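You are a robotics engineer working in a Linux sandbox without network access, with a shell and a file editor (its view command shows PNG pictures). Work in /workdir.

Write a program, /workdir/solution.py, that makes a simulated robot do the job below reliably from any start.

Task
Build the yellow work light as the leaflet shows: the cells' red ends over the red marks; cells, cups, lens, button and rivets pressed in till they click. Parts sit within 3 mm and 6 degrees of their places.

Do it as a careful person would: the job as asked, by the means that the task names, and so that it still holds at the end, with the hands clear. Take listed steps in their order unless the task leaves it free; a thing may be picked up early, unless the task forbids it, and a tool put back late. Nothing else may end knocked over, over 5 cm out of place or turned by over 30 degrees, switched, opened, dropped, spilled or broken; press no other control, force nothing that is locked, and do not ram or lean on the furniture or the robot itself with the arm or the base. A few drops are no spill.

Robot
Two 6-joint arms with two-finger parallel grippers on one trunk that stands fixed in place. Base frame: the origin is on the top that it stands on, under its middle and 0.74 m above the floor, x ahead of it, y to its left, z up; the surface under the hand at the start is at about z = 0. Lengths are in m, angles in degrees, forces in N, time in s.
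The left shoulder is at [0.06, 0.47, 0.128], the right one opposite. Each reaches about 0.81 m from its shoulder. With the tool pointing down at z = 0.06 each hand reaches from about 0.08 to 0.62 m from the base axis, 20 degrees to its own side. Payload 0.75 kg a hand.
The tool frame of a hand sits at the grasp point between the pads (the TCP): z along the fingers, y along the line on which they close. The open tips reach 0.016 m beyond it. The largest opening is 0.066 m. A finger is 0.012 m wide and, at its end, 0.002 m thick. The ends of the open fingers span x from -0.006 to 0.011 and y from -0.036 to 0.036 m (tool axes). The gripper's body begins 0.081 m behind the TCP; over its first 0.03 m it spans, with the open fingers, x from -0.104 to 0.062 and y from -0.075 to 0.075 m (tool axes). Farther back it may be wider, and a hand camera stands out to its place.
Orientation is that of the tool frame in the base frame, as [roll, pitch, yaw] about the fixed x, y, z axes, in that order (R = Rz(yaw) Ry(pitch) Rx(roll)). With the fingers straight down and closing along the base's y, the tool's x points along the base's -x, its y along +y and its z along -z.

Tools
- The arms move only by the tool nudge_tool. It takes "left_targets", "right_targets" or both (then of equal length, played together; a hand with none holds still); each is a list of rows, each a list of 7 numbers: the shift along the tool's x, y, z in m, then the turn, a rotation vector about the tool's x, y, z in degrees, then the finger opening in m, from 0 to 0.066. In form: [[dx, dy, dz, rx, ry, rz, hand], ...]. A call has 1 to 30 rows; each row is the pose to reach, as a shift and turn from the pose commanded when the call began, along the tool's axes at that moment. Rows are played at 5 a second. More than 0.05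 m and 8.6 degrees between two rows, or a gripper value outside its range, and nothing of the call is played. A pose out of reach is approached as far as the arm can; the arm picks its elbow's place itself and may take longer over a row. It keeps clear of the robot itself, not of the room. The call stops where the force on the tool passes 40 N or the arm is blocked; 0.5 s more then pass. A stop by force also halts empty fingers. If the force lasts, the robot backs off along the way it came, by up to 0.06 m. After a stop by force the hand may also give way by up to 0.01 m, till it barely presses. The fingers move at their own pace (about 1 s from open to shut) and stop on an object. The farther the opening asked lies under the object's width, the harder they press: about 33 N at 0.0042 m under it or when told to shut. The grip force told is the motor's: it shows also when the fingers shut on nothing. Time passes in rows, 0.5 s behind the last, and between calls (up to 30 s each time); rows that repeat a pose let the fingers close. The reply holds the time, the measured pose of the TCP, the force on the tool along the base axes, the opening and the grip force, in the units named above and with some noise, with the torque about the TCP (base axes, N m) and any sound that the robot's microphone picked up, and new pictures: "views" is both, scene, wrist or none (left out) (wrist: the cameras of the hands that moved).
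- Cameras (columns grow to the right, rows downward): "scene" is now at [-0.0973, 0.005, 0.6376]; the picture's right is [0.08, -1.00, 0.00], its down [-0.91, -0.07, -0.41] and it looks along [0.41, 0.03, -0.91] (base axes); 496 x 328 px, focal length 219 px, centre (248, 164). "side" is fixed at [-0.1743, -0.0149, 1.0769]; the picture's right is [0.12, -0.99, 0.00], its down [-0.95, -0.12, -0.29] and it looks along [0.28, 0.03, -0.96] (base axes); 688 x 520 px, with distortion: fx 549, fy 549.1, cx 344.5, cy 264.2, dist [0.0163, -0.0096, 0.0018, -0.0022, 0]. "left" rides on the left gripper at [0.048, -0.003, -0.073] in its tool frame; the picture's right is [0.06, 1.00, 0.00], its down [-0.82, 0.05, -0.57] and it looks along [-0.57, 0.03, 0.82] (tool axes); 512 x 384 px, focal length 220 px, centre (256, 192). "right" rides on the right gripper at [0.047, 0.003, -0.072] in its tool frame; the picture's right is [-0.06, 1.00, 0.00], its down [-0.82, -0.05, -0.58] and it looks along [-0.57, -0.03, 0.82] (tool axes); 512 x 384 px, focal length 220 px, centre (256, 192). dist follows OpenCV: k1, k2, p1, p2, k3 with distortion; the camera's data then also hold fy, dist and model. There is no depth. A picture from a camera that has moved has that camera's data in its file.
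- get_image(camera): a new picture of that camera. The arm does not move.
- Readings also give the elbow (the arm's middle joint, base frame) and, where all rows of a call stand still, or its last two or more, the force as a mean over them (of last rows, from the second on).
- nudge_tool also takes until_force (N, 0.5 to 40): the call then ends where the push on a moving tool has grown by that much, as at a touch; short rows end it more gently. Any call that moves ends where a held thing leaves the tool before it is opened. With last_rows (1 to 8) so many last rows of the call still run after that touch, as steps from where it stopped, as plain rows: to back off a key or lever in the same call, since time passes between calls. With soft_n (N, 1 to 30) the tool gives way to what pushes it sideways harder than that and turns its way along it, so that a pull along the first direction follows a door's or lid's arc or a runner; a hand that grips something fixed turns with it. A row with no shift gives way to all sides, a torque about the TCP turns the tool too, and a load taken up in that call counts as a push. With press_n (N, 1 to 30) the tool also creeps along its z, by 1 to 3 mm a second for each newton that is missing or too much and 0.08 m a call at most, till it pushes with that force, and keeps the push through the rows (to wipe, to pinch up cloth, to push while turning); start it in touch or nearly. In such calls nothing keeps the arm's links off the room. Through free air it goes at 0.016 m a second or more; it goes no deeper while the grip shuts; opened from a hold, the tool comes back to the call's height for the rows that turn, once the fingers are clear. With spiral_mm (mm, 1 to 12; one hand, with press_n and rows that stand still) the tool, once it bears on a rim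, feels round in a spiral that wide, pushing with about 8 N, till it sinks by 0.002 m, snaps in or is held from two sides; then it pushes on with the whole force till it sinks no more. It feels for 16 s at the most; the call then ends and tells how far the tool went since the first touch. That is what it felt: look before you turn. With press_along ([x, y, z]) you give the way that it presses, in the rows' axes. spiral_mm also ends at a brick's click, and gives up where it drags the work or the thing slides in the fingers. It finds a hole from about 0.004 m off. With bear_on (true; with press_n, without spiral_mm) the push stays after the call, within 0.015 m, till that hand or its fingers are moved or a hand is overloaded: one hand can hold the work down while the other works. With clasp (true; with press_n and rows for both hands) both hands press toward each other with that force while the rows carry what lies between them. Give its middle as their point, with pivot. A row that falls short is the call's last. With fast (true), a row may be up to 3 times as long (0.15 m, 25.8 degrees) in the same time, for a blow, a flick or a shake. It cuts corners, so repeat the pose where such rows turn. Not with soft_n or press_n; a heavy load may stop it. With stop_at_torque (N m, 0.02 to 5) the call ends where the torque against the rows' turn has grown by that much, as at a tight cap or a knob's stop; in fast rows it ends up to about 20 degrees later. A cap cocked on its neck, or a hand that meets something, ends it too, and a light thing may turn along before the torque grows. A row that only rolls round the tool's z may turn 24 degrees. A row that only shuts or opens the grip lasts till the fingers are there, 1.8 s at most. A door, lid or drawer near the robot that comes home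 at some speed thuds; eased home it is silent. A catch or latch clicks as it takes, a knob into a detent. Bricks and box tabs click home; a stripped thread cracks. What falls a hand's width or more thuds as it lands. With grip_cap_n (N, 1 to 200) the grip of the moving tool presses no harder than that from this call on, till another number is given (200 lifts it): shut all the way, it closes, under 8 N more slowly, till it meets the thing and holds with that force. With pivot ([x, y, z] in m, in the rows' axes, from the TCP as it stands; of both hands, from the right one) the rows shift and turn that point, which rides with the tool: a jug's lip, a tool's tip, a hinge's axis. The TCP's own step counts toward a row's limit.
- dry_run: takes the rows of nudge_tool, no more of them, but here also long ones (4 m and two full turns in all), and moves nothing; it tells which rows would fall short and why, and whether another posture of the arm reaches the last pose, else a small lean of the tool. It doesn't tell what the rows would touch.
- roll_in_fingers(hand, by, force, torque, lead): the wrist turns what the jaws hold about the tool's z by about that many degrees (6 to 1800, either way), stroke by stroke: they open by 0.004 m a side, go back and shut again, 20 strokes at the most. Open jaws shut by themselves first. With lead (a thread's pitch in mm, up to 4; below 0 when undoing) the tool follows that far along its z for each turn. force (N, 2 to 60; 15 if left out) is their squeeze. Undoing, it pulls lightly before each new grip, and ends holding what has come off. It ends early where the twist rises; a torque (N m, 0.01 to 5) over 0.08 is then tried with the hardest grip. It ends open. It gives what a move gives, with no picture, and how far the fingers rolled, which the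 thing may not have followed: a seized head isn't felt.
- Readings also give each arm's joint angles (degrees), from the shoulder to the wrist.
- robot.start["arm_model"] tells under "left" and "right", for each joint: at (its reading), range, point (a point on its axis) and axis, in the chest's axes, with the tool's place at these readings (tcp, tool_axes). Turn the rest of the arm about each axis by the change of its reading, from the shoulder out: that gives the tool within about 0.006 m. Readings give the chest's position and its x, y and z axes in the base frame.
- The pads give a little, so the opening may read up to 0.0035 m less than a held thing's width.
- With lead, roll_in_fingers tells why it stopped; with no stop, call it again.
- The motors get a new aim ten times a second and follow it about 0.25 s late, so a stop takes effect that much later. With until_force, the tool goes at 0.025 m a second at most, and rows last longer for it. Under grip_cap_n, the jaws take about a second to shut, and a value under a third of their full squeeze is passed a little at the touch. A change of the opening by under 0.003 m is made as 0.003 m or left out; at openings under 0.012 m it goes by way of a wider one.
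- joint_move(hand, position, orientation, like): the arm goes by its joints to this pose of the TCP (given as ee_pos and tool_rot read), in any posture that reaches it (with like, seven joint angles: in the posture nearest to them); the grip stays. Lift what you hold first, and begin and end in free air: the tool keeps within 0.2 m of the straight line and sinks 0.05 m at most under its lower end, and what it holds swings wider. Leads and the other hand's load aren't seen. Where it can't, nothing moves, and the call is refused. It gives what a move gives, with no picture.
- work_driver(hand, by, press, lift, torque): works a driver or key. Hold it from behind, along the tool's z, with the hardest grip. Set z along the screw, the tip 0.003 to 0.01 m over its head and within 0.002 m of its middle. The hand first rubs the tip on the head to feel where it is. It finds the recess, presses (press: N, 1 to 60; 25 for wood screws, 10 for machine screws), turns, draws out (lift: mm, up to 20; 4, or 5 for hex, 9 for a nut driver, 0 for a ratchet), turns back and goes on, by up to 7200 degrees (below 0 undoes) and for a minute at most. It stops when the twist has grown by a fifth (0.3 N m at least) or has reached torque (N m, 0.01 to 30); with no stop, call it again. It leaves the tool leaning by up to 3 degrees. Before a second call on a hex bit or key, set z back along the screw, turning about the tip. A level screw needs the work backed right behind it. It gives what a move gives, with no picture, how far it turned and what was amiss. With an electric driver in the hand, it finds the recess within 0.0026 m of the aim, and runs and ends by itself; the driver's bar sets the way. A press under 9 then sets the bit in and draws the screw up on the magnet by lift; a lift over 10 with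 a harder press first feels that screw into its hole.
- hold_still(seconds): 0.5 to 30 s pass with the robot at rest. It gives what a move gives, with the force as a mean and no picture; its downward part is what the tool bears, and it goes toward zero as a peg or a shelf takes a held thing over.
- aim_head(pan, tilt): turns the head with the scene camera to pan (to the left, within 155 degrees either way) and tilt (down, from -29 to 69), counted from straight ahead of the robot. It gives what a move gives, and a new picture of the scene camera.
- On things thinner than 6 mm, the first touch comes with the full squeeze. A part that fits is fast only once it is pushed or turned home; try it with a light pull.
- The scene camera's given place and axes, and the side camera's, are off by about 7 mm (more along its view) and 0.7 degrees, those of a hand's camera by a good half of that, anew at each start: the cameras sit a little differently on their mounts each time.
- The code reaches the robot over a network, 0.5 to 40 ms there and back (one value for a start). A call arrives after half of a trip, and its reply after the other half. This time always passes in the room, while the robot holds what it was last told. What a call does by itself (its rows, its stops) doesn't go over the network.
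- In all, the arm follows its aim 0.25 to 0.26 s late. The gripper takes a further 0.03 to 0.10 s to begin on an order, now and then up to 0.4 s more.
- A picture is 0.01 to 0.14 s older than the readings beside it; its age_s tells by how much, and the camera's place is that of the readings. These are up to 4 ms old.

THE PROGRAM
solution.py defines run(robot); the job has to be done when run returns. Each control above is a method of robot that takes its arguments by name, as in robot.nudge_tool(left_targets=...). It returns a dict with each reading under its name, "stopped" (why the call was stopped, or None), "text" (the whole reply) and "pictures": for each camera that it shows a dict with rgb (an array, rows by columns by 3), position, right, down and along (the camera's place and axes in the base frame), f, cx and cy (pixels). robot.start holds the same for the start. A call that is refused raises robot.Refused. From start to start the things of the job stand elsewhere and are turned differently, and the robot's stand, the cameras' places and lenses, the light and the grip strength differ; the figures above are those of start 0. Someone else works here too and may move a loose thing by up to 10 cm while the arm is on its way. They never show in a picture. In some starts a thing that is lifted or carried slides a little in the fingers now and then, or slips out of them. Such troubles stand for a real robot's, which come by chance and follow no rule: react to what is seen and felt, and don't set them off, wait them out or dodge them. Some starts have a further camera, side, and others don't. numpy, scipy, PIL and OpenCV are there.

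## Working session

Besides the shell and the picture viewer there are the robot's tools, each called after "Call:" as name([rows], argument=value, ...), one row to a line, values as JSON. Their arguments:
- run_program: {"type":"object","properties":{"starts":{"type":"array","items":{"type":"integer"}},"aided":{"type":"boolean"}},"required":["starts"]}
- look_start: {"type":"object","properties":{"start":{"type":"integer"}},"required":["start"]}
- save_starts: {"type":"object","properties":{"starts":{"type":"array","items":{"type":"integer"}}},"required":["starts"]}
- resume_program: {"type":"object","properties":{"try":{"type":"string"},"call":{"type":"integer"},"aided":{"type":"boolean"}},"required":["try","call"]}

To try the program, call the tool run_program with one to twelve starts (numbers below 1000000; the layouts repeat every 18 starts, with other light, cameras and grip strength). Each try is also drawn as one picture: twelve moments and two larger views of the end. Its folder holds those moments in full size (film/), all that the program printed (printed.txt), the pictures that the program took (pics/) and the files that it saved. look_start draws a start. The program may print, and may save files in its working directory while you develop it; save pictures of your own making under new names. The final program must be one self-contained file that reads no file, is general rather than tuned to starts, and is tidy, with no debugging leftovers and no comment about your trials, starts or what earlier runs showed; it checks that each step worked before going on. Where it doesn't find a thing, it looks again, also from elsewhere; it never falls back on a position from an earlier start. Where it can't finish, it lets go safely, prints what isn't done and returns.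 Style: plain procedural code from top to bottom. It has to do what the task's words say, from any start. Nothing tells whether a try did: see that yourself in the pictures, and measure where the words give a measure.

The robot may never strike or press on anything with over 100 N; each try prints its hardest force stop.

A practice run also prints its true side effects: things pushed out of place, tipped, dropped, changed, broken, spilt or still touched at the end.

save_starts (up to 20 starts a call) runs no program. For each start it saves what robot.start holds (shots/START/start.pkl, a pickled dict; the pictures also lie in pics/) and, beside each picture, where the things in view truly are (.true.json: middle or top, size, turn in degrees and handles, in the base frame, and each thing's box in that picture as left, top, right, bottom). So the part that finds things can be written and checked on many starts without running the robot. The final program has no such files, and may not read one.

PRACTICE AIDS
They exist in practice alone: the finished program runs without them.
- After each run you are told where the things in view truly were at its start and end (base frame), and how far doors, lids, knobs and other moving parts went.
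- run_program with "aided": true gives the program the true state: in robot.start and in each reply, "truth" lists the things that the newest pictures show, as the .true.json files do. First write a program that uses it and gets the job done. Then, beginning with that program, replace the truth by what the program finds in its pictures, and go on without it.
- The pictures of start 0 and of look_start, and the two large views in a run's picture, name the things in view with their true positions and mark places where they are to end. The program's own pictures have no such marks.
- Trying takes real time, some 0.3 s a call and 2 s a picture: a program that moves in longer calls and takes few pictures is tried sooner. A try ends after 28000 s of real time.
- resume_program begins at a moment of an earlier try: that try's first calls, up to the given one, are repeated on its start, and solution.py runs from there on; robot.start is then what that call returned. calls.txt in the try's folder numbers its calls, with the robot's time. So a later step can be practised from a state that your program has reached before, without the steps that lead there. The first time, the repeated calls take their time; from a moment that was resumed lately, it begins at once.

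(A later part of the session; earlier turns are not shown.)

```bash
cd /workdir && cat src/80_work.py src/90_run.py tools/hooks.py tools/mk.sh tools/snap.py
```

```text
# ---------------------------------------------------------------------------------------------
# Picking up, laying down and pressing in
# ---------------------------------------------------------------------------------------------

def pick(job, thing, choice):
    arm, grasp, kind = choice["arm"], choice["grasp"], thing["kind"]
    hover = apply(thing["pose"], skin(kind))[:, 2].max() - GRIPS[kind]["low"] + 12
    take_turn(job, arm)
    arm["grip"] = choice["opening"]
    travel(job, arm, raised(thing["pose"] @ grasp, hover))
    if not locate(job, look(job, arm), thing):
        raise Trouble("the %s has moved" % kind)
    goal = thing["pose"] @ grasp
    align(job, arm, raised(goal, hover), TIP[:3, 3], 1.2)
    lower(job, arm, goal, 0.3)
    off = step_between(goal, tool(arm))
    if abs(off[2]) > 3.5:
        rise(job, arm, hover)
        raise Trouble("the fingers did not get round the %s" % kind)
    set_grip(job, arm, 0)
    arm.update(held=thing, hold=inv(stepped(grasp, step_between(goal, tool(arm)) * (1, 0, 1, 0, 1, 0))))
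    check_hold(arm)
    rise(job, arm, 22)
    check_hold(arm)
    find_hold(job, arm, look(job, arm))


def let_go(job, arm, height):
    thing = arm["held"]
    thing["pose"], arm["held"] = tool(arm) @ arm["hold"], None
    set_grip(job, arm, GRIPS[thing["kind"]]["width"] + 7)
    rise(job, arm, height)


def lay_down(job, arm, target):
    thing = arm["held"]
    travel(job, arm, raised(target, 15) @ inv(arm["hold"]))
    find_hold(job, arm, look(job, arm))
    align(job, arm, raised(target, 15) @ inv(arm["hold"]), TIP[:3, 3], 3)
    lower(job, arm, raised(target, -1.5) @ inv(arm["hold"]))
    let_go(job, arm, apply(target, skin(thing["kind"]))[:, 2].max() + 15)
    thing["pose"] = resting(job, thing["kind"], thing["pose"])[0]
    locate(job, look(job, arm), thing)


def set_aside(job, thing, site, then=None):
    choice = plan_aside(job, thing, site, then)
    if choice is None:
        raise Trouble("the %s cannot be gripped" % thing["kind"])
    pick(job, thing, choice)
    lay_down(job, choice["arm"], choice["target"])


def clicked_in(reply):
    return any(sound in str(reply.get("heard", "")) for sound in ("snap", "click"))


def feel(job, arm):
    """Feels round in a small spiral for the way in."""
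    down = tool(arm)[2, :3] * -1
    reply = play(job, arm, [arm["aim"]] * 2, press_n=8, spiral_mm=3, press_along=down.tolist())
    arm["aim"] = arm["joints"] + arm["trim"]
    return reply


def press(job, arm, point, most):
    """Bears straight down on a point, harder and harder, and tells whether it clicked."""
    aim, q, local = arm["aim"], arm["joints"] + arm["offsets"], apply(inv(tool(arm)), point)
    levers = np.array([point[2] - apply(forward(arm["hand"], q + step), local)[2] for step in np.eye(6) * 0.01]) / (10 * RAD)
    clicked = False
    for force in range(6, most + 1, 6):
        reply = play(job, arm, [aim + GIVE * levers * (force - less) for less in (3, 0, 0)])
        clicked = clicked_in(reply)
        if clicked or reply["stopped"]:
            break
    play(job, arm, [(arm["aim"] + aim) / 2, aim] if not reply["stopped"] else [arm["aim"]])
    return clicked


def track_light(job, view, spread=None):
    """Finds the light afresh in a picture; with `spread`, only as far as the picture adds to what is known."""
    back = job["back"]
    if spread is None:
        return locate(job, view, back) or locate(job, view, back, wide=True)
    prior = belief(back["pose"], np.array((1, 1, 1, 0.3, 0.3, 0.3)) * spread)
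    fit = refine(view, shape_of(back), back["pose"], prior, neighbours(job, back), (4, 3, 2.5, 2))
    if fit["score"] > 0.4 and fit["count"] > 15:
        back["pose"] = fit["pose"]
    return True


def sight_seat(job, arm, goal):
    """Looks at the light past the held part, from near the pose at which the part goes in."""
    wide = GRIPS[arm["held"]["kind"]]["width"] > 32
    ahead, beside = unit(goal[:3, 0] * (1, 1, 0)), goal[:3, 1]
    sides = sorted((70 * beside, -70 * beside), key=lambda offset: from_shoulder(arm["hand"], goal[:3, 3] + offset))
    for offset in sides if wide else [-15 * ahead, 0 * ahead] + sides:
        pose = within_reach(arm, shift(*offset) @ raised(goal, 30))
        if in_range(joints_for(arm, pose)) and clearance(
                obstacles(job, arm["held"]), apply(pose, moving_points(arm)), 8) >= 8:
            travel(job, arm, pose, easing=0.6)
            view = look(job, arm)
            if track_light(job, view):
                return
    raise Trouble("the light is not in sight")


def insert(job, arm, target):
    """Brings the held part into its seat and lets go; tells whether it has clicked."""
    back, thing = job["back"], arm["held"]
    fit, place = FITS[thing["kind"]], inv(back["pose"]) @ target
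    hover = fit["entry"] - fit["release"] + 7

    def goal(height, aside=(0, 0)):
        return back["pose"] @ shift(*aside, height) @ place @ inv(arm["hold"])

    def height():
        return (inv(back["pose"]) @ tool(arm) @ arm["hold"])[2, 3] - place[2, 3]

    sight_seat(job, arm, goal(hover))
    travel(job, arm, goal(hover), 4)
    for aside in [(0, 0), (0, 0)] + [(1.2 * np.cos(a), 1.2 * np.sin(a)) for a in np.arange(4) * np.pi / 2]:
        view = look(job, arm)
        find_hold(job, arm, view)
        track_light(job, view, 1)
        align(job, arm, goal(hover, aside), arm["hold"][:3, 3], 0.6)
        clicked = clicked_in(lower(job, arm, goal(-2, aside), 0.12))
        check_hold(arm)
        if not clicked and not fit["clicks"] and height() > 2:
            clicked = clicked_in(feel(job, arm))
        if fit["clicks"] and not clicked:
            clicked = press(job, arm, (tool(arm) @ arm["hold"])[:3, 3], 30)
        if clicked or height() < 2.2:
            break
        rise(job, arm, hover - height() + 12)
        lower(job, arm, goal(hover))
    let_go(job, arm, 45)
    return clicked


def add_to_light(job, thing, seat):
    back, (x, y, z) = job["back"], seat[:3, 3]
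    if thing["kind"] == "cell":
        added = [box(x - 32.5, x + 21.3, -6.5, 6.5, 5, 19, "green", False), box(x + 21.3, x + 32.5, -6.5, 6.5, 5, 19, "red", False)]
    else:
        added = [(form, tuple(np.add(size, (x, y, z, x, y, z) if form == "box" else (x, y, z, z, 0, 0))), surface, edges)
                 for form, size, surface, edges in SOLIDS[thing["kind"]]]
    back["solids"] = back.get("solids", SOLIDS["back"]) + added
    back["shape"] = shape(back["solids"], 2.5)
    forget(job, thing)
    job["left"][thing["kind"]] -= 1


def next_part(job, kind):
    if not things_of(job, kind):
        survey(job, kind)
    if not things_of(job, kind):
        raise Trouble("no %s is in sight" % kind)
    return min(things_of(job, kind), key=lambda thing: from_shoulder(nearer_arm(job, thing)["hand"], thing["pose"][:3, 3]))


def fit_part(job, kind, seat):
    """One go at a step of the leaflet; tells whether the step is done."""
    thing = next_part(job, kind)
    if not inspect(job, nearer_arm(job, thing), thing):
        return False
    targets = seats(job, kind, seat)
    choice = plan(job, thing, thing["pose"], targets)
    if choice["cost"] > 18:
        set_aside(job, thing, job["back"]["pose"], targets)
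        return False
    arm = choice["arm"]
    place = inv(job["back"]["pose"]) @ choice["target"]
    pick(job, thing, choice)
    insert(job, arm, job["back"]["pose"] @ place)
    set_grip(job, arm, 66)
    view = look(job, arm)
    add_to_light(job, thing, seat)
    track_light(job, view)
    return True


def recover(job, trouble):
    print("Trying again:", trouble)
    for arm in job["arms"].values():
        if arm["held"]:
            let_go(job, arm, 50)


def prepare_site(job):
    """One go at getting the back to where it can be built on; tells whether it is there."""
    back = job["back"]
    site, near = choose_site(job)
    if np.linalg.norm(step_between(site, back["pose"])[[0, 1, 5]]) < 12:
        return True
    arm = nearer_arm(job, back)
    for gap, thing in near:
        if not thing["sure"]:
            inspect(job, arm, thing)
            return False
    if near and near[0][0] < 14:
        if inspect(job, arm, near[0][1]):
            set_aside(job, near[0][1], site)
        return False
    choice = plan(job, back, back["pose"], [site, site @ turn(z=180)])
    if choice["cost"] == np.inf:
        raise Trouble("the back cannot be gripped")
    pick(job, back, choice)
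    lay_down(job, choice["arm"], choice["target"])
    return True


def persist(job, tries, step, *details):
    for _ in range(tries):
        try:
            if step(job, *details):
                return True
        except Trouble as trouble:
            recover(job, trouble)
    return False


def find_back(job):
    back = job["back"] = next_part(job, "back")
    rough = back["pose"]
    if not calibrate(job, nearer_arm(job, back)):
        forget(job, back)
        return False
    bias = (back["pose"] - rough)[:3, 3]
    if np.linalg.norm(bias) < 28:
        job["bias"], job["leaflet"] = job["bias"] + bias, shift(*bias) @ job["leaflet"]
        for thing in job["things"]:
            thing["pose"] = thing["pose"] if thing["sure"] else shift(*bias) @ thing["pose"]
    return True


def ready_arms(job):
    return all(arm["known"] or calibrate(job, arm) for arm in job["arms"].values())


def new_job(robot):
    arms = {hand: {"hand": hand, "offsets": np.zeros(6), "mount": nominal_mount(hand), "known": False,
                   "grip": 66.0, "trim": LAG, "held": None} for hand in SHOULDERS}
    job = {"robot": robot, "arms": arms, "things": [], "refuted": [], "bias": np.zeros(3), "leaflet": flat(470, 0, 0),
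           "leaflet seen": False, "left": {kind: max(1, sum(kind == step[0] for step in STEPS)) for kind in FOOTPRINTS}}
    take_readings(job, robot.start)
    for arm in arms.values():
        arm["aim"] = arm["joints"]
    return job


def run(robot):
    job = new_job(robot)
    if not (persist(job, 4, find_back) and persist(job, 16, prepare_site) and persist(job, 3, ready_arms)):
        print("Not done: the light's back could not be made ready.")
        return
    for kind, seat in STEPS:
        if not persist(job, 6, fit_part, kind, seat):
            print("Not done: the %s." % kind)
            break
    for arm in job["arms"].values():
        park(job, arm)


# ===== development hooks (not part of the final program) =====
import pickle as _pk, time as _time, copy as _copy, os as _os, traceback as _tb
np.set_printoptions(precision=1, suppress=True, linewidth=220)
_S = {'calls': 0, 't': 0, 'truth': None, 'job': None, 'snaps': []}
_OUT = []
def _say(*a):
    line = '%3d %5.0f ' % (_S['calls'], _S['t']) + ' '.join(str(x) for x in a)
    _OUT.append(line)
    with open('trace.txt', 'a') as f: f.write(line + '\n')
class _Robot:
    def __init__(self, r): self._r = r; self.start = r.start; self.Refused = r.Refused
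    def __getattr__(self, n):
        def call(**k):
            r = getattr(self._r, n)(**k)
            if n != 'dry_run': _S['calls'] += 1
            _S['t'] = r.get('time', _S['t'])
            if r.get('truth'): _S['truth'] = r['truth']
            extra = [l for l in r['text'].split('\n') if not l.startswith(('time', 'left', 'right', 'chest', 'head', 'stops so', 'truth'))]
            if extra and n != 'dry_run': _say('   TEXT', ' | '.join(extra)[:260])
            _S['last'] = r
            return r
        return call
def _p(T): return np.r_[T[:3, 3], Rotation.from_matrix(T[:3, :3]).as_euler('xyz', degrees=True)]
def _state(job): return _pk.dumps({k: v for k, v in job.items() if k != 'robot'})
def _wrap(name, after=None, before=None):
    if name not in globals(): return
    f = globals()[name]
    def g(*a, **k):
        b = before(*a, **k) if before else None
        t = _time.process_time(); r = f(*a, **k); _S['dt'] = _time.process_time() - t
        if after: after(r, b, *a, **k)
        return r
    globals()[name] = g
def _true(name):
    T = _S['truth'] or []
    T = T['things'] if isinstance(T, dict) else T
    return [t for t in T if name in t['name']]
_NAMES = {'back': 'light back', 'front': 'light front'}
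def _rel():
    b = _true('light back')
    if not b: return ''
    B = flat(b[0]['centre'][0] * 1000, b[0]['centre'][1] * 1000, b[0]['yaw']); out = []
    for t in _true(''):
        c = apply(inv(B), np.array(t['centre']) * 1000)
        if abs(c[0]) < 110 and abs(c[1]) < 32 and t is not b[0]: out.append('%s%s y%d t%d' % (t['name'].split()[-1], c, wrap(t['yaw'] - b[0]['yaw']), t['tilt']))
    return 'back %s %s | ' % (b[0]['centre'], b[0]['yaw']) + '; '.join(out[-5:])
def _look(r, b, job, arm):
    _S['snaps'].append((_S['calls'], arm['hand'], _state(job), {k: v for k, v in r['picture'].items() if k != 'rgb'}, _S['truth']))
_wrap('look', _look)
_wrap('best_fit', lambda r, b, job, view, thing, radius, turns: _say('  fit', thing['kind'], 'r%d' % radius, 's%.2f n%.0f' % (r['score'], r['count']), 'step', step_between(thing['pose'], r['pose']), 'at', _p(r['pose'] @ inv(lying(thing['kind'])))[[0, 1, 2, 5]], '%.1fs' % _S['dt']))
_wrap('find_hold', lambda r, b, job, arm, view: _say('  hold', r, (np.linalg.inv(np.eye(4)) @ np.eye(4) is None) or '', 'step', step_between(inv(b), inv(arm['hold'])) * -1, 'open %.1f' % arm['opening']), lambda job, arm, view: arm['hold'])
_wrap('track_light', lambda r, b, job, view, spread=None: spread and _say('  track', step_between(b, job['back']['pose'])), lambda job, view, spread=None: job['back']['pose'])
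_wrap('solve_arm', lambda r, b, arm, s, *a: _say('  solve', arm['hand'], len(s), 'misfit %.2f' % r[1], 'off', arm['offsets'], 'mount', step_between(arm['first mount'], arm['mount']), 'back', _p(r[0])[[0, 1, 5]], '%.1fs' % _S['dt']))
_wrap('sight_back', lambda r, b, *a: r[0] is None and _say('  sight_back failed'))
_wrap('fit_mount', lambda r, b, *a: _say('  mount score %.2f' % r[0]))
def _plan(r, b, job, thing, pose, targets):
    if pose is thing['pose']: _say(' plan', thing['kind'], 'cost %.1f' % r['cost'], *((r['arm']['hand'], 'open', r['opening'], 'tool', _p(pose @ r['grasp']), '->', _p(r['target'] @ r['grasp'])) if 'arm' in r else ()), '%.1fs' % _S['dt'])
_wrap('plan', _plan)
_wrap('choose_site', lambda r, b, job: _say(' site', _p(r[0])[[0, 1, 5]], [(round(g), t['kind'], t['sure']) for g, t in r[1]]))
_wrap('take_stock', lambda r, b, job, view: _say(' stock', 'leaf', _p(job['leaflet'])[[0, 1, 5]], ' '.join('%s(%.0f,%.0f)' % (t['kind'], *footing(t)[:2, 3]) for t in job['things']), '%.1fs' % _S['dt']))
def _miss(arm, goal, point=TIP[:3, 3]): return np.r_[apply(tool(arm), point) - apply(goal, point), goal[:3, :3] @ step_between(goal, tool(arm))[3:]]
_wrap('align', lambda r, b, job, arm, goal, point, tol: _say('  align', _S['calls'] - b[0], 'from', b[1], 'to', _miss(arm, goal, point), 'trim', np.round(arm['trim'] * 100).astype(int)), lambda job, arm, goal, point, tol: (_S['calls'], _miss(arm, goal, point)))
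_wrap('lower', lambda r, b, job, arm, goal, *a: _say('  lower miss', _miss(arm, goal), 'F', arm['force']))
_wrap('set_grip', lambda r, b, job, arm, o: o == 0 and _say('  grip %.1f' % arm['opening'], r[arm['hand'] + '_grasp_force']))
def _press_before(job, arm, *a): _S['press'] = (tool(arm), arm)
def _press_after(r, b, job, arm, *a): _S['press'] = None; _say('  press', r)
_wrap('press', _press_after, _press_before)
_wrap('play', lambda r, b, job, arm, *a, **k: _S.get('press') and _say('    moved', _miss(arm, _S['press'][0]), 'F', arm['force'], 'open %.1f' % arm['opening']))
_wrap('add_to_light', lambda r, b, job, thing, seat: _say('DONE', thing['kind'], 'by hand', _p(inv(job['back']['pose']) @ thing['pose'])[:3] - seat[:3, 3], _rel()))
_wrap('feel', lambda r, b, job, arm: _say('  feel moved', _miss(arm, b), 'F', arm['force'], [k for k in r if not k.startswith(('left', 'right', 'chest', 'head', 'time', 'text', 'pict', 'stopped'))]), lambda job, arm: tool(arm))
_wrap('recover', None, lambda job, trouble: _say('TROUBLE', trouble))
_wrap('inspect', lambda r, b, job, arm, thing: _say(' inspect', thing['kind'], r))
def _checkpoint(job, kind, seat):
    n = [i for i, s in enumerate(STEPS) if s[1] is seat][0]; _S['job'] = job
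    _say('STEP', n, kind)
    _pk.dump((n, _S['calls'], _state(job)), open('ck_%03d.pkl' % _S['calls'], 'wb'))
    if n >= _STOP: raise SystemExit
_wrap('fit_part', None, _checkpoint)
_run = run
def run(robot):
    R = _Robot(robot)
    try:
        if _RESUME:
            n, _S['calls'], st = _pk.load(open(_RESUME, 'rb')); job = _pk.loads(st); job['robot'] = R
            for kind, seat in STEPS[n:]:
                if not persist(job, 6, fit_part, kind, seat): break
        else:
            _run(R)
    except SystemExit:
        pass
    except Exception:
        _say('CRASH', _tb.format_exc()[-900:]); print(_OUT[-1])
    finally:
        _say('END', 'cpu %.0f' % _time.process_time()); print(_OUT[-1])
        _pk.dump(_S['snaps'], open('snaps.pkl', 'wb'))
#!/bin/bash
# mk.sh [stop step] [resume checkpoint]; mk.sh final
cd /workdir
if [ "$1" = final ]; then cat src/[0-9]*.py > solution.py; else
(cat src/[0-9]*.py tools/hooks.py; echo "_STOP, _RESUME = ${1:-99}, '$2'") > solution.py; fi
python3 -c "import ast;ast.parse(open('solution.py').read())" && wc -l solution.py
import sys,glob,pickle,os,time
sys.path.insert(0,'/workdir/tools')
exec(''.join(open(f).read() for f in sorted(glob.glob('/workdir/src/[0-9]*.py'))))
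from mont import mont
from data import label
np.set_printoptions(precision=2,suppress=True,linewidth=200)
_C={}
def rundir(run,start=None): return glob.glob(f'/workdir/runs/{run:03d}_start{"*" if start is None else start}')[0]
def snaps(d):
    if d not in _C: _C[d]=pickle.load(open(d+'/snaps.pkl','rb'))
    return _C[d]
def snap(d,call):
    S=snaps(d); k=[i for i,s in enumerate(S) if s[0]>=call][0]; n,h,st,pic,tr=S[k]; job=pickle.loads(st); arm=job['arms'][h]
    F=sorted(f for f in glob.glob(f'{d}/pics/*.png') if f.endswith(('left.png','right.png')) and not os.path.basename(f).startswith('000'))
    pic=dict(pic,rgb=cv2.imread(F[k])[:,:,::-1]); view=make_view(pic,tool(arm)@arm['mount']); hide_fingers(view,arm['mount'],arm['opening']); view['picture']=pic; view['call']=n; view['truth']=tr
    return job,arm,view
def overlay(view,items,s=2,box=None,txt=''):
    """items: (solid,pose,others,colour)"""
    im=cv2.resize(np.ascontiguousarray(view['picture']['rgb'][:,:,::-1]),None,fx=s,fy=s,interpolation=cv2.INTER_CUBIC)
    for solid,pose,others,col in items:
        L=outline(view,solid,pose,others)
        for p in project(view,apply(inv(view['pose'])@pose,L['edges'][:,:3])): cv2.circle(im,tuple(int(v) for v in (p+.5)*s*16-8),16,col,-1,cv2.LINE_AA,4)
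    if box is not None: im=im[int(box[1]*s):int(box[3]*s),int(box[0]*s):int(box[2]*s)]
    return label(im,f"{view['call']} {txt}")
def show(job,arm,view,s=2,box=None,txt=''):
    return overlay(view,[(shape_of(t),t['pose'],neighbours(job,t),(0,0,255) if t is arm['held'] else (0,255,0) if t['sure'] else (255,0,255)) for t in job['things'] if np.linalg.norm(t['pose'][:3,3]-view['pose'][:3,3])<330],s,box,txt)
if __name__=='__main__':
    d=rundir(int(sys.argv[1]),int(sys.argv[2])); s=float(sys.argv[3]); ims=[]
    for c in sys.argv[4:]:
        job,arm,view=snap(d,int(c)); ims.append(show(job,arm,view,s,(0,0,512,int(os.environ.get('H',300)))))
    mont(ims,'/workdir/v/a.png',max(1,int(1600/512/s)))
```

```bash
cd /workdir && ls runs | tail -20 && ls runs/014_start23 | head -30 && grep -nE "STEP|DONE|TROUBLE|CRASH|END|TEXT|press|lower|feel" runs/014_start23/trace.txt | cut -c1-260 | tail -90
```

```text
010_start23
010_start24
010_start25
010_start26
010_start27
010_start28
010_start29
011_start30
011_start31
011_start32
011_start33
011_start34
011_start35
012_start18
012_start20
013_start18
014_start18
014_start23
014_start32
014_start35
calls.txt
ck_057.pkl
ck_083.pkl
ck_108.pkl
ck_133.pkl
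ck_153.pkl
ck_192.pkl
ck_217.pkl
ck_240.pkl
film
film.png
pics
printed.txt
snaps.pkl
solution.py
trace.txt
22: 29    70   lower miss [ 1.  -1.2  2.6 -0.1 -0.3 -0. ] F [ 0.6 -0.7  3.4]
27: 36    83   lower miss [ 1.5  0.3  1.   0.  -0.2 -0.3] F [ 3.5 -7.6  9.1]
37: 57   129 STEP 0 cell
43: 65   148   lower miss [ 0.8 -0.1  0.2  0.2 -0.2  0.2] F [ 1.3 -1.7  5. ]
50: 76   166   lower miss [ 0.7 -0.5  7.4 -0.2 -0.2  0.2] F [-2.1  6.3 11.3]
52: 78   168    TEXT heard: snap
55: 79   169   press True
56: 83   174 DONE cell by hand [-0.4  0.1 -0.3] back [0.237, -0.023, 0.022] -149.0 | cell[-59.7  -0.3  13. ] y0 t4
58: 83   174 STEP 1 cell
66: 89   186   lower miss [-0.1  0.5  0.9  0.1  0.  -0.1] F [1.2 0.2 4.5]
73:101   207   lower miss [ 0.4 -1.1  7.1 -0.5 -0.   0.1] F [ 0.9 -0.8  8.5]
75:103   209    TEXT heard: snap
78:104   210   press True
79:108   214 DONE cell by hand [ 0.3  0.2 -1.4] back [0.237, -0.023, 0.022] -149.0 | cell[-59.7  -0.3  13. ] y0 t3; cell[13.9 -0.2 13. ] y0 t5
81:108   214 STEP 2 switch
87:114   228   lower miss [ 0.5 -0.8 -0.1  0.3 -0.   0.1] F [ 0.8 -0.2  5.4]
94:128   255   lower miss [-0.6 -0.9  5.3 -0.5  0.  -0.3] F [-0.7  0.6  7.6]
95:129   261    TEXT the left tool went since the first touch: [-0.001, 0.0023, -0.0051] | stopped in row 2 (left hand): it sank and bears again, or is held from two sides; the commanded pose is now the measured one
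96:129   261   feel moved [-0.8  2.4 -4.8 -0.4 -0.1  0.5] F [ 0.   0.9 10.6] ['the left tool went since the first touch', 'truth']
97:133   266 DONE switch by hand [ 0.4 -1.8 -1.5] back [0.236, -0.022, 0.022] -150.0 | board[73.9  0.  34. ] y-179 t0; cell[-59.2  -0.5  13. ] y0 t3; cell[13.9  0.1 13. ] y0 t5
99:133   266 STEP 3 strip
105:141   286   lower miss [ 0.7  0.2  0.5  0.1 -0.3 -0.1] F [-1.   3.1  5.1]
112:149   299   lower miss [ 0.1  0.4  3.   0.1 -0.1 -0. ] F [-0.6 -0.6  9.9]
113:153   303 DONE strip by hand [-0.3 -0.3  1. ] back [0.236, -0.022, 0.022] -150.0 | board[73.9  0.  34. ] y-179 t0; strip[-17.5  -0.3  25. ] y0 t0; cell[-59.2  -0.5  13. ] y0 t3; cell[13.9  0.1 13. ] y0 t5
115:153   303 STEP 4 cup
123:159   314   lower miss [-0.5 -0.5  0.3  0.3 -0.3  0.5] F [0.7 1.3 5.7]
130:170   333   lower miss [ 0.2  1.1  6.3  0.4 -0.3  0.2] F [ 6.1 13.6 10.4]
137:176   339   press False
138:178   341   lower miss [-0.4 -0.3  1.5  0.2 -0.1  0.1] F [ 4.9 10.3  3.7]
142:182   348   lower miss [ 0.   0.8  5.4  0.3 -0.1  0. ] F [0.9 3.6 4.7]
147:187   353    TEXT heard: snap
150:188   354   press True
151:192   358 DONE cup by hand [-0.3 -0.7  0.7] back [0.236, -0.022, 0.022] -150.0 | board[74.4  0.9 34. ] y-179 t0; strip[-17.    0.6  25. ] y0 t0; cell[-58.7   0.4  13. ] y0 t3; cell[13.9  0.1 13. ] y0 t5; cup[-68.1   0.1  36. ] y-112 t0
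153:192   358 STEP 5 cup
160:198   370   lower miss [-0.6  0.2  0.3 -0.1 -0.1  0.1] F [0.7 2.  4.4]
167:209   387   lower miss [-0.   0.6  4.7  0.6 -0.2  0.1] F [0.2 2.  5.5]
170:212   391    TEXT heard: snap
173:213   392   press True
174:217   396 DONE cup by hand [-0.1 -0.4  0.8] back [0.236, -0.022, 0.022] -150.0 | strip[-17.5  -0.3  25. ] y0 t0; cell[-59.5   0.9  13. ] y0 t3; cell[13.9  0.1 13. ] y0 t5; cup[-34.5   0.3  36. ] y97 t0; cup[-68.1   0.1  36. ] y-112 t0
176:217   396 STEP 6 cup
182:223   406   lower miss [ 0.7 -0.7  0.2 -0.1  0.1 -0.1] F [1.2 2.6 4.4]
189:232   419   lower miss [-0.2  0.4  3.6 -0.  -0.   0.1] F [ 2.2  7.5 11.9]
192:235   422    TEXT heard: snap
195:236   423   press True
196:240   428 DONE cup by hand [-0.  -0.3  0.4] back [0.236, -0.022, 0.022] -150.0 | cell[-59.5   0.9  13. ] y0 t3; cell[13.9  0.1 13. ] y0 t6; cup[-34.5   0.3  36. ] y97 t0; cup[-69.    0.6  36. ] y-112 t0; cup[-1.4 -0.4 36. ] y16 t0
198:240   428 STEP 7 cup
203:245   440 CRASH ~~~~~^^^^^^^^^^^^^^^^^^^^^^^^^^^^^^^^^^^^^^^^^^^^^^^^^^^^^^^^^^^^^^^^^^^^^^^^^^^^^^^^^^^^^^^^^^^^^^^^^^^^^^^^^^
221:245   440 END cpu 22
```

View /workdir/start0/pics/000_scene.png

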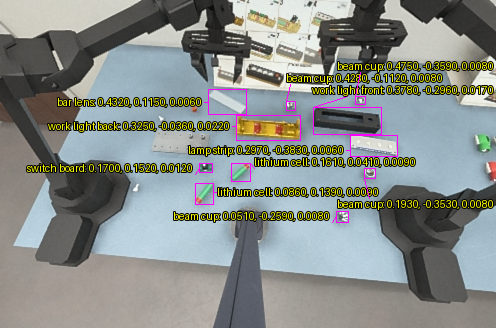

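```bash
cd /workdir && sed -n 196,222p runs/014_start23/trace.txt | cut -c1-250; tail -5 runs/014_start23/calls.txt | cut -c1-900; grep -A18 CRASH runs/014_start35/trace.txt | cut -c1-200; tail -3 runs/014_start35/calls.txt | cut -c1-600
```

```text
240   428 DONE cup by hand [-0.  -0.3  0.4] back [0.236, -0.022, 0.022] -150.0 | cell[-59.5   0.9  13. ] y0 t3; cell[13.9  0.1 13. ] y0 t6; cup[-34.5   0.3  36. ] y97 t0; cup[-69.    0.6  36. ] y-112 t0; cup[-1.4 -0.4 36. ] y16 t0
240   428   fit back r6 s0.67 n248 step [-0.4  0.1 -0.1  0.1  0.  -0.1] at [ 238.6  -20.7    1.  -150.2] 0.1s
240   428 STEP 7 cup
243   436   fit cup r28 s0.64 n32 step [-3.7 -4.2 -0.1  0.  -0.  -5.3] at [ 519.1 -262.6   -0.1   -5.3] 0.0s
243   436  inspect cup True
243   436  plan cup cost 2.6 right open 41 tool [ 520.  -267.8   23.4  180.   -10.    99.7] -> [204.3 -40.   50.5 179.7 -10.1  29.8] 0.3s
245   440   fit cup r6 s0.88 n54 step [ -0.1   0.3  -0.2   0.    0.  -10.9] at [ 519.  -262.3   -0.3  -16.2] 0.0s
245   440 CRASH ~~~~~^^^^^^^^^^^^^^^^^^^^^^^^^^^^^^^^^^^^^^^^^^^^^^^^^^^^^^^^^^^^^^^^^^^^^^^^^^^^^^^^^^^^^^^^^^^^^^^^^^^^^^^^^^
  File "solution.py", line 699, in free_move
    reply = play(job, arm, aims)
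  File "solution.py", line 1644, in g
    t = _time.process_time(); r = f(*a, **k); _S['dt'] = _time.process_time() - t
                                  ~^^^^^^^^^
  File "solution.py", line 588, in play
    reply = take_readings(job, job["robot"].nudge_tool(**rows_for(arm, part), **options))
                               ~~~~~~~~~~~~~~~~~~~~~~~^^^^^^^^^^^^^^^^^^^^^^^^^^^^^^^^^^
  File "solution.py", line 1628, in call
    r = getattr(self._r, n)(**k)
           ~~~~~~~~~~~~^^
Refused: row 1 steps farther than a row can; nothing moved

245   440 END cpu 22
241 431.5 s nudge_tool
242 434.8 s nudge_tool
243 435.5 s nudge_tool
244 439.0 s nudge_tool
245 439.7 s nudge_tool
 60   143 CRASH ~~~~~^^^^^^^^^^^^^^^^^^^^^^^^^^^^^^^^^^^^^^^^^^^^^^^^^^^^^^^^^^^^^^^^^^^^^^^^^^^^^^^^^^^^^^^^^^^^^^^^^^^^^^^^^^
  File "solution.py", line 699, in free_move
    reply = play(job, arm, aims)
  File "solution.py", line 1644, in g
    t = _time.process_time(); r = f(*a, **k); _S['dt'] = _time.process_time() - t
                                  ~^^^^^^^^^
  File "solution.py", line 588, in play
    reply = take_readings(job, job["robot"].nudge_tool(**rows_for(arm, part), **options))
                               ~~~~~~~~~~~~~~~~~~~~~~~^^^^^^^^^^^^^^^^^^^^^^^^^^^^^^^^^^
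  File "solution.py", line 1628, in call
    r = getattr(self._r, n)(**k)
           ~~~~~~~~~~~~^^
Refused: row 1 steps farther than a row can; nothing moved

 60   143 END cpu 14
58 138.7 s nudge_tool
59 141.9 s nudge_tool
60 142.6 s nudge_tool
```

```bash
cd /workdir && sed -n 37,196p runs/014_start23/trace.txt | cut -c1-220
```

```text
 57   129 STEP 0 cell
 60   137   fit cell r28 s0.85 n70 step [  0.3   2.6   2.4 179.6   0.   -0. ] at [208.6 154.6  -0.3 -89.6] 0.1s
 60   137  inspect cell True
 60   137  plan cell cost 2.8 left open 29 tool [208.6 158.1  19.7 180.   -0.  -89.6] -> [ 293.     8.4   23.6 -180.     0.  -149.7] 0.1s
 63   144   fit cell r6 s0.68 n60 step [-0.5  0.   0.1  0.3  0.   0. ] at [208.6 154.5   0.2 -89.9] 0.0s
 64   146   align 1 from [ 1.2  0.9 -1.5  0.2 -0.3  0.1] to [ 1.   0.4  0.6  0.2 -0.2  0.1] trim [  1  34  35 -64 -20  37]
 65   148   lower miss [ 0.8 -0.1  0.2  0.2 -0.2  0.2] F [ 1.3 -1.7  5. ]
 66   149   grip 16.9 32.8
 68   150   hold True  step [-0.2  0.   0.9  0.   2.5 -0.2] open 16.9
 70   155   fit back r6 s0.91 n101 step [-0.3 -1.   0.1 -0.  -0.  -0.6] at [ 239.1  -21.9    0.1 -150.3] 0.0s
 72   158   hold True  step [ 0.1  0.1 -0.  -0.   0.2 -0.1] open 16.9
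 72   158   track [-0.2  0.2 -0.1  0.  -0.1  0.1]
 75   165   align 3 from [-0.2  1.1 -4.   0.5 -0.2 -0.3] to [ 0.6  0.3 -1.7  0.3 -0.1  0.1] trim [  3 -16  57 -52 -31  -5]
 76   166   lower miss [ 0.7 -0.5  7.4 -0.2 -0.2  0.2] F [-2.1  6.3 11.3]
 77   167     moved [-0.5  0.2 -3.8  0.1  0.1 -0. ] F [-0.4  1.  10.8] open 16.9
 78   168    TEXT heard: snap
 78   168     moved [-0.3  0.6 -5.5 -0.   0.2  0.1] F [ 1.7 -3.  13.6] open 16.9
 79   169     moved [-0.4  0.6 -5.7  0.1  0.3  0.1] F [-2.5  7.9  1.3] open 16.9
 79   169   press True
 83   174 DONE cell by hand [-0.4  0.1 -0.3] back [0.237, -0.023, 0.022] -149.0 | cell[-59.7  -0.3  13. ] y0 t4
 83   174   fit back r6 s0.81 n162 step [ 0.1 -1.5  0.2  0.1 -0.2  0.7] at [ 238.5  -20.8    0.2 -149.5] 0.0s
 83   174 STEP 1 cell
 85   178   fit cell r28 s0.87 n72 step [   0.4   -3.5    1.7 -175.     0.     0. ] at [377.2 213.9  -0.4 -35. ] 0.1s
 85   178   fit stand r28 s0.62 n57 step [ 9.   1.5  0.  -0.   0.  -0.5] at [247.2 314.4   0.   89.5] 0.1s
 85   178   fit rivet r28 s0.86 n24 step [ 0.   9.4  6.  29.3 -0.  -0. ] at [435.7 207.4   0.   29.3] 0.2s
 85   178  inspect cell True
 85   178  plan cell cost 2.5 left open 29 tool [380.  211.9  19.6 180.    0.  145. ] -> [223.3 -29.7  23.9 179.9   0.3  30.5] 0.1s
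 88   185   fit cell r6 s0.75 n64 step [-0.7  0.4 -0.6 -0.4  0.  -0. ] at [376.9 214.6   0.4 -34.6] 0.0s
 88   185   align 0 from [ 0.4 -0.7 -1.2 -0.1 -0.1 -0.6] to [ 0.4 -0.7 -1.2 -0.1 -0.1 -0.6] trim [  0  46  23   9   2 -19]
 89   186   lower miss [-0.1  0.5  0.9  0.1  0.  -0.1] F [1.2 0.2 4.5]
 90   187   grip 16.9 33.2
 92   189   hold True  step [-1.7  0.1  2.3 -0.   0.2  0.1] open 16.9
 95   195   fit back r6 s0.80 n105 step [ 0.   1.4  0.1 -0.   0.2 -0.1] at [ 239.2  -22.     0.3 -149.6] 0.1s
 97   199   hold True  step [-0.  -0.   0.5  0.  -0.6  0. ] open 17.0
 97   199   track [-0.1 -0.4 -0.5 -0.   0.  -0. ]
100   205   align 3 from [ 0.2  0.8 -3.5  0.5  0.  -0.1] to [ 0.2  0.5 -1.5  0.3 -0.2 -0.1] trim [  7 -38  48 -61 -38  -5]
101   207   lower miss [ 0.4 -1.1  7.1 -0.5 -0.   0.1] F [ 0.9 -0.8  8.5]
102   208     moved [-0.5  0.6 -3.9  0.2  0.1 -0. ] F [-1.3  0.   7.5] open 17.0
103   209    TEXT heard: snap
103   209     moved [-0.6  0.8 -6.6  0.2  0.  -0. ] F [ 0.  -2.5 12.1] open 17.0
104   210     moved [-0.6  0.8 -6.5  0.2  0.  -0. ] F [0.2 1.1 1.8] open 17.0
104   210   press True
108   214 DONE cell by hand [ 0.3  0.2 -1.4] back [0.237, -0.023, 0.022] -149.0 | cell[-59.7  -0.3  13. ] y0 t3; cell[13.9 -0.2 13. ] y0 t5
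108   214   fit back r6 s0.78 n209 step [0.3 0.4 0.2 0.  0.1 0.1] at [ 239.   -22.2   -0.  -149.5] 0.1s
108   214 STEP 2 switch
110   220   fit switch r28 s0.80 n132 step [-7.1 13.1  0.   0.2  0.1 80.4] at [197.5 465.    0.   80.4] 0.2s
110   220  inspect switch True
110   220  plan switch cost 8.7 left open 27 tool [202.6 464.1  23.  179.9 -10.2 170.4] -> [ 172.5  -55.3   44.6 -179.9  -10.   -59.6] 0.0s
112   224   fit switch r6 s0.74 n116 step [-0.5  0.3 -0.6 -0.  -0.   0.2] at [197.1 464.6  -0.5  80.6] 0.0s
113   226   align 1 from [ 0.6 -2.1 -1.5 -1.   0.1 -0.4] to [-0.3  0.5  0.9 -0.1 -0.2  0.2] trim [-53  31  13 109  32 -99]
114   228   lower miss [ 0.5 -0.8 -0.1  0.3 -0.   0.1] F [ 0.8 -0.2  5.4]
115   229   grip 14.8 32.9
117   231   hold True  step [-0.4  0.1  1.   0.1  0.  -0.1] open 14.8
120   240   fit back r6 s0.83 n229 step [ 0.2  0.8  0.4 -0.1  0.   0. ] at [ 239.2  -23.     0.4 -149.5] 0.1s
122   243   hold True  step [-0.2  0.1  0.3  0.2 -0.4 -0. ] open 14.8
122   243   track [-0.2 -0.4 -0.2  0.1 -0.  -0. ]
127   254   align 5 from [ 3.1  1.7 -3.7  1.4 -0.6  0.2] to [-0.4 -0.2 -1.2  0.   0.1 -0.2] trim [ -9 -41  54 -86 -38  14]
128   255   lower miss [-0.6 -0.9  5.3 -0.5  0.  -0.3] F [-0.7  0.6  7.6]
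129   261    TEXT the left tool went since the first touch: [-0.001, 0.0023, -0.0051] | stopped in row 2 (left hand): it sank and bears again, or is held from two sides; the commanded pose is now the measured one
129   261   feel moved [-0.8  2.4 -4.8 -0.4 -0.1  0.5] F [ 0.   0.9 10.6] ['the left tool went since the first touch', 'truth']
133   266 DONE switch by hand [ 0.4 -1.8 -1.5] back [0.236, -0.022, 0.022] -150.0 | board[73.9  0.  34. ] y-179 t0; cell[-59.2  -0.5  13. ] y0 t3; cell[13.9  0.1 13. ] y0 t5
133   266   fit back r6 s0.89 n571 step [ 0.1 -0.8  0.4  0.1  0.1 -0.7] at [ 238.7  -22.     0.6 -150.3] 0.1s
133   266 STEP 3 strip
135   270   fit strip r28 s0.93 n231 step [ 0.  -0.1 -0.6  0.1  0.  -0. ] at [149.1  63.9  -0.3 -96.5] 0.2s
135   270  inspect strip True
135   270  plan strip cost 0.8 right open 59 tool [149.6  67.4  18.7 179.8   0.1 -96.5] -> [ 256.2  -11.8   37.  -179.8    0.3 -150.3] 0.0s
140   285   fit strip r6 s0.91 n221 step [-1.3 -0.3  0.2  0.1 -0.2  0.4] at [148.9  65.2  -0.1 -96.1] 0.0s
140   285   align 0 from [ 0.5 -0.7 -0.7 -0.3 -0.2 -0.6] to [ 0.5 -0.7 -0.7 -0.3 -0.2 -0.6] trim [ -11  -17  141   46 -108  -34]
141   286   lower miss [ 0.7  0.2  0.5  0.1 -0.3 -0.1] F [-1.   3.1  5.1]
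142   288   grip 47.3 33.1
144   289   hold True  step [ 0.  -0.  -0.  -0.  -0.5  0.1] open 47.3
146   293   fit back r6 s0.86 n154 step [ 0.3 -1.7 -1.  -0.3 -0.4  0.5] at [ 237.6  -20.7   -0.4 -149.8] 0.0s
148   297   hold True  step [ 0.   0.  -0.  -0.  -0.1 -0. ] open 47.3
148   297   track [-0.3 -0.   0.4  0.   0.   0. ]
148   297   align 0 from [-0.3 -0.1  0.2 -0.3 -0.2 -0. ] to [-0.3 -0.1  0.2 -0.3 -0.2 -0. ] trim [-15  25  80  45 -74 -33]
149   299   lower miss [ 0.1  0.4  3.   0.1 -0.1 -0. ] F [-0.6 -0.6  9.9]
153   303 DONE strip by hand [-0.3 -0.3  1. ] back [0.236, -0.022, 0.022] -150.0 | board[73.9  0.  34. ] y-179 t0; strip[-17.5  -0.3  25. ] y0 t0; cell[-59.2  -0.5  13. ] y0 t3; cell[13.9  0.1 13. ] y0 t5
153   303   fit back r6 s0.77 n287 step [-0.6  0.   0.8  0.4 -0.  -0.1] at [ 238.3  -20.3    0.7 -149.9] 0.1s
153   303 STEP 4 cup
155   307   fit cup r28 s0.80 n44 step [-7.6 -2.4 -0.  -0.  -0.  -0.1] at [ 208.6 -294.6   -0.    -0.1] 0.0s
155   307   fit front r28 s0.91 n245 step [ -0.6   1.9  -2.2   0.3  -0.6 179.4] at [ 390.8 -185.1   -2.2 -102.6] 0.2s
155   307   fit cup r28 s0.96 n44 step [-7.7 -0.7  0.1  0.1  0.   1.4] at [ 182.7 -161.5    0.1    1.4] 0.0s
155   307  inspect cup True
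155   307  plan cup cost 0.4 right open 41 tool [ 211.1 -292.1   23.5 -180.    -0.  -135.1] -> [ 300.1   15.9   50.2 -179.7   -0.1 -149.9] 0.1s
157   311   fit cup r6 s0.90 n56 step [-0.1  0.  -0.1 -0.   0.  -4.5] at [ 208.6 -294.6   -0.1   -4.6] 0.0s
158   313   align 1 from [-0.2  1.7  1.   0.2  0.2  4. ] to [ 0.   0.9  0.8  0.1 -0.2  0. ] trim [-27  46  71 -10 -44 -58]
159   314   lower miss [-0.5 -0.5  0.3  0.3 -0.3  0.5] F [0.7 1.3 5.7]
160   316   grip 28.0 32.9
162   317   hold True  step [-0.3  0.1  0.3  0.1  0.6 -0. ] open 28.0
164   322   fit back r6 s0.92 n174 step [ 0.  -0.1 -0.3  0.1  0.2  0. ] at [ 238.2  -20.3    0.5 -149.9] 0.1s
166   325   hold True  step [ 0.2 -0.  -0.2  0.   0.  -0. ] open 28.0
166   325   track [ 0.1  0.9  0.2 -0.2 -0.   0.2]
169   331   align 3 from [-0.3  0.  -8.4 -1.2  0.5 -0.3] to [ 0.2  0.9 -0.2  0.1 -0.1  0.1] trim [ -8 -71 117  14 -69 -16]
170   333   lower miss [ 0.2  1.1  6.3  0.4 -0.3  0.2] F [ 6.1 13.6 10.4]
171   334     moved [ 0.   0.  -0.   0.1 -0.  -0. ] F [ 5.7 11.5 14.2] open 27.8
172   335     moved [-0.   0.1 -0.   0.3 -0.2 -0. ] F [-1.6 -3.5 13.6] open 27.8
173   336     moved [-0.1  0.1 -0.   0.3 -0.1 -0. ] F [-4.6 -9.8 16.4] open 27.8
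174   337     moved [-0.1  0.  -0.   0.2 -0.1 -0. ] F [-0.5 -0.7 23. ] open 27.8
175   338     moved [ 0.   0.2 -0.2  0.3 -0.1 -0. ] F [ 6.2 13.6 32. ] open 27.8
176   339     moved [ 0.1  0.2 -0.1  0.3 -0.1 -0. ] F [5.1 8.9 6.3] open 27.8
176   339   press False
178   341   lower miss [-0.4 -0.3  1.5  0.2 -0.1  0.1] F [ 4.9 10.3  3.7]
179   342   hold True  step [-0.2  0.   0.2  0.   0.3 -0. ] open 27.8
179   342   track [ 0.9  0.2  0.  -0.1  0.  -0.3]
181   346   align 2 from [ 0.   0.6  1.  -0.1  0.1  0.4] to [-0.3 -0.2 -0.4 -0.2  0.2  0.1] trim [-11 -52 127   5 -95   8]
182   348   lower miss [ 0.   0.8  5.4  0.3 -0.1  0. ] F [0.9 3.6 4.7]
183   349     moved [ 0.1 -0.1 -1.8  0.1 -0.3  0.1] F [ 4.2  9.1 12.6] open 27.8
184   350     moved [-0.  -0.2 -1.8  0.1 -0.3 -0.1] F [-3.9 -7.7 12.5] open 27.8
185   351     moved [ 0.   0.1 -1.9  0.3 -0.3 -0.1] F [ 3.7  8.7 21.7] open 27.8
186   352     moved [-0.  -0.1 -2.   0.1 -0.3 -0.1] F [ 1.6  3.  24.2] open 27.8
187   353    TEXT heard: snap
187   353     moved [-0.3 -0.1 -2.8  0.1 -0.3 -0.1] F [ 3.9 10.1 32.5] open 27.8
188   354     moved [-0.1 -0.1 -2.7  0.1 -0.3 -0.1] F [-0.6 -0.9  3. ] open 27.8
188   354   press True
192   358 DONE cup by hand [-0.3 -0.7  0.7] back [0.236, -0.022, 0.022] -150.0 | board[74.4  0.9 34. ] y-179 t0; strip[-17.    0.6  25. ] y0 t0; cell[-58.7   0.4  13. ] y0 t3; cell[13.9  0.1 13. ] y0 t5; cup[-68.1   0.1 
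192   358   fit back r6 s0.79 n243 step [-0.3 -0.4 -0.  -0.  -0.3 -0.1] at [ 238.   -21.1    0.7 -150.1] 0.1s
192   358 STEP 5 cup
194   362   fit cup r28 s0.70 n36 step [ 0.4  1.5 -0.2 -0.1 -0.  -1. ] at [ 183.  -160.1   -0.1    0.5] 0.0s
194   362   fit cup r28 s0.96 n29 step [-6.7 -1.4  0.1  0.  -0.  -0. ] at [283.2 -96.6   0.1  -0. ] 0.0s
194   362  inspect cup True
194   362  plan cup cost 0.5 right open 41 tool [ 183.9 -156.7   23.4  180.    -0.  -104.5] -> [ 270.1   -1.5   50.2 -179.9   -0.3 -135.1] 0.2s
196   366   fit cup r6 s0.95 n59 step [-0.2  0.1 -0.  -0.1 -0.  -1.6] at [ 182.8 -160.    -0.1   -1.2] 0.0s
197   368   align 1 from [ 0.6  1.6  1.5  0.1 -0.3  1.6] to [-0.7 -0.3 -0.  -0.2 -0.   0.2] trim [-33  44  72  55 -49 -55]
198   370   lower miss [-0.6  0.2  0.3 -0.1 -0.1  0.1] F [0.7 2.  4.4]
199   371   grip 28.7 32.6
201   372   hold True  step [0.1 0.  0.3 0.  0.4 0. ] open 28.7
203   376   fit back r6 s0.88 n175 step [-0.2  0.1 -0.1 -0.1  0.3  0.1] at [ 238.3  -21.2    0.6 -150. ] 0.1s
205   380   hold False  step [-0. -0. -0. -0. -0. -0.] open 28.7
205   380   track [-0.1  0.   0.1 -0.1  0.   0. ]
208   386   align 3 from [ 0.9 -0.4 -3.2 -0.8  0.2 -0.1] to [ 0.1  0.6 -0.7  0.2  0.   0.1] trim [  0 -19  85  21 -51 -17]
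209   387   lower miss [-0.   0.6  4.7  0.6 -0.2  0.1] F [0.2 2.  5.5]
210   388     moved [-0.2 -0.1 -1.1 -0.1  0.   0.1] F [ 2.3  4.3 12.1] open 28.7
211   390     moved [-0.2 -0.1 -1.3 -0.1  0.  -0. ] F [-3.3 -7.5 12. ] open 28.7
212   391    TEXT heard: snap
212   391     moved [-0.2 -0.3 -1.9 -0.2 -0.1  0.1] F [ 2.9  7.6 22.1] open 28.7
213   392     moved [-0.1 -0.3 -1.9 -0.2 -0.1  0.1] F [-2.6 -5.3  2.3] open 28.7
213   392   press True
217   396 DONE cup by hand [-0.1 -0.4  0.8] back [0.236, -0.022, 0.022] -150.0 | strip[-17.5  -0.3  25. ] y0 t0; cell[-59.5   0.9  13. ] y0 t3; cell[13.9  0.1 13. ] y0 t5; cup[-34.5   0.3  36. ] y97 t0; cup[-68.1   0.1  
217   396   fit back r6 s0.75 n198 step [ 0.1 -0.4 -0.4  0.2 -0.2 -0.2] at [ 238.1  -20.8    0.3 -150.2] 0.1s
217   396 STEP 6 cup
219   399   fit cup r28 s0.61 n32 step [ 1.2  0.6 -0.2 -0.   0.   1.8] at [284.4 -96.   -0.1   1.8] 0.0s
219   399  inspect cup True
219   399  plan cup cost 0.8 right open 41 tool [ 286.   -92.9   23.4  180.    -0.  -118.2] -> [ 240.6  -18.2   49.9 -179.9   -0.2 -135.2] 0.3s
221   403   fit cup r6 s0.92 n57 step [-0.6 -0.2  0.  -0.  -0.  -5. ] at [283.8 -96.2  -0.1  -3.3] 0.0s
222   405   align 1 from [-1.1  2.2  1.1  0.1 -0.2  5.1] to [ 0.7 -0.8  0.6 -0.   0.2  0.1] trim [-25  48  62  15 -48 -22]
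223   406   lower miss [ 0.7 -0.7  0.2 -0.1  0.1 -0.1] F [1.2 2.6 4.4]
224   408   grip 27.8 33.0
226   409   hold True  step [-0.2  0.   0.6  0.   0.8 -0. ] open 27.8
228   412   fit back r6 s0.77 n166 step [-0.1 -0.1  0.6  0.   0.1 -0. ] at [ 238.2  -20.7    0.9 -150.2] 0.1s
230   416   hold False  step [-0. -0. -0. -0. -0. -0.] open 27.8
230   416   track [ 0.1  0.1  0.2 -0.   0.   0.1]
231   418   align 1 from [ 0.1  0.4 -3.5 -0.8  0.2 -0.2] to [ 0.   0.1 -3.  -0.7  0.2 -0.2] trim [ -4  -9  85  19 -68 -23]
232   419   lower miss [-0.2  0.4  3.6 -0.  -0.   0.1] F [ 2.2  7.5 11.9]
233   420     moved [ 0.1 -0.  -0.   0.3 -0.2  0.1] F [-0.3 -0.9 12.7] open 27.8
234   421     moved [-0.   0.  -0.2  0.4 -0.2  0.1] F [-1.8 -5.1 14.1] open 27.8
235   422    TEXT heard: snap
235   422     moved [ 0.1 -0.1 -1.3  0.3 -0.2  0.1] F [ 3.1  7.1 22.2] open 27.8
236   423     moved [ 0.1 -0.1 -1.2  0.4 -0.1  0.1] F [-2.7 -6.5  4.6] open 27.8
236   423   press True
240   428 DONE cup by hand [-0.  -0.3  0.4] back [0.236, -0.022, 0.022] -150.0 | cell[-59.5   0.9  13. ] y0 t3; cell[13.9  0.1 13. ] y0 t6; cup[-34.5   0.3  36. ] y97 t0; cup[-69.    0.6  36. ] y-112 t0; cup[-1.4 -0.4 36
```

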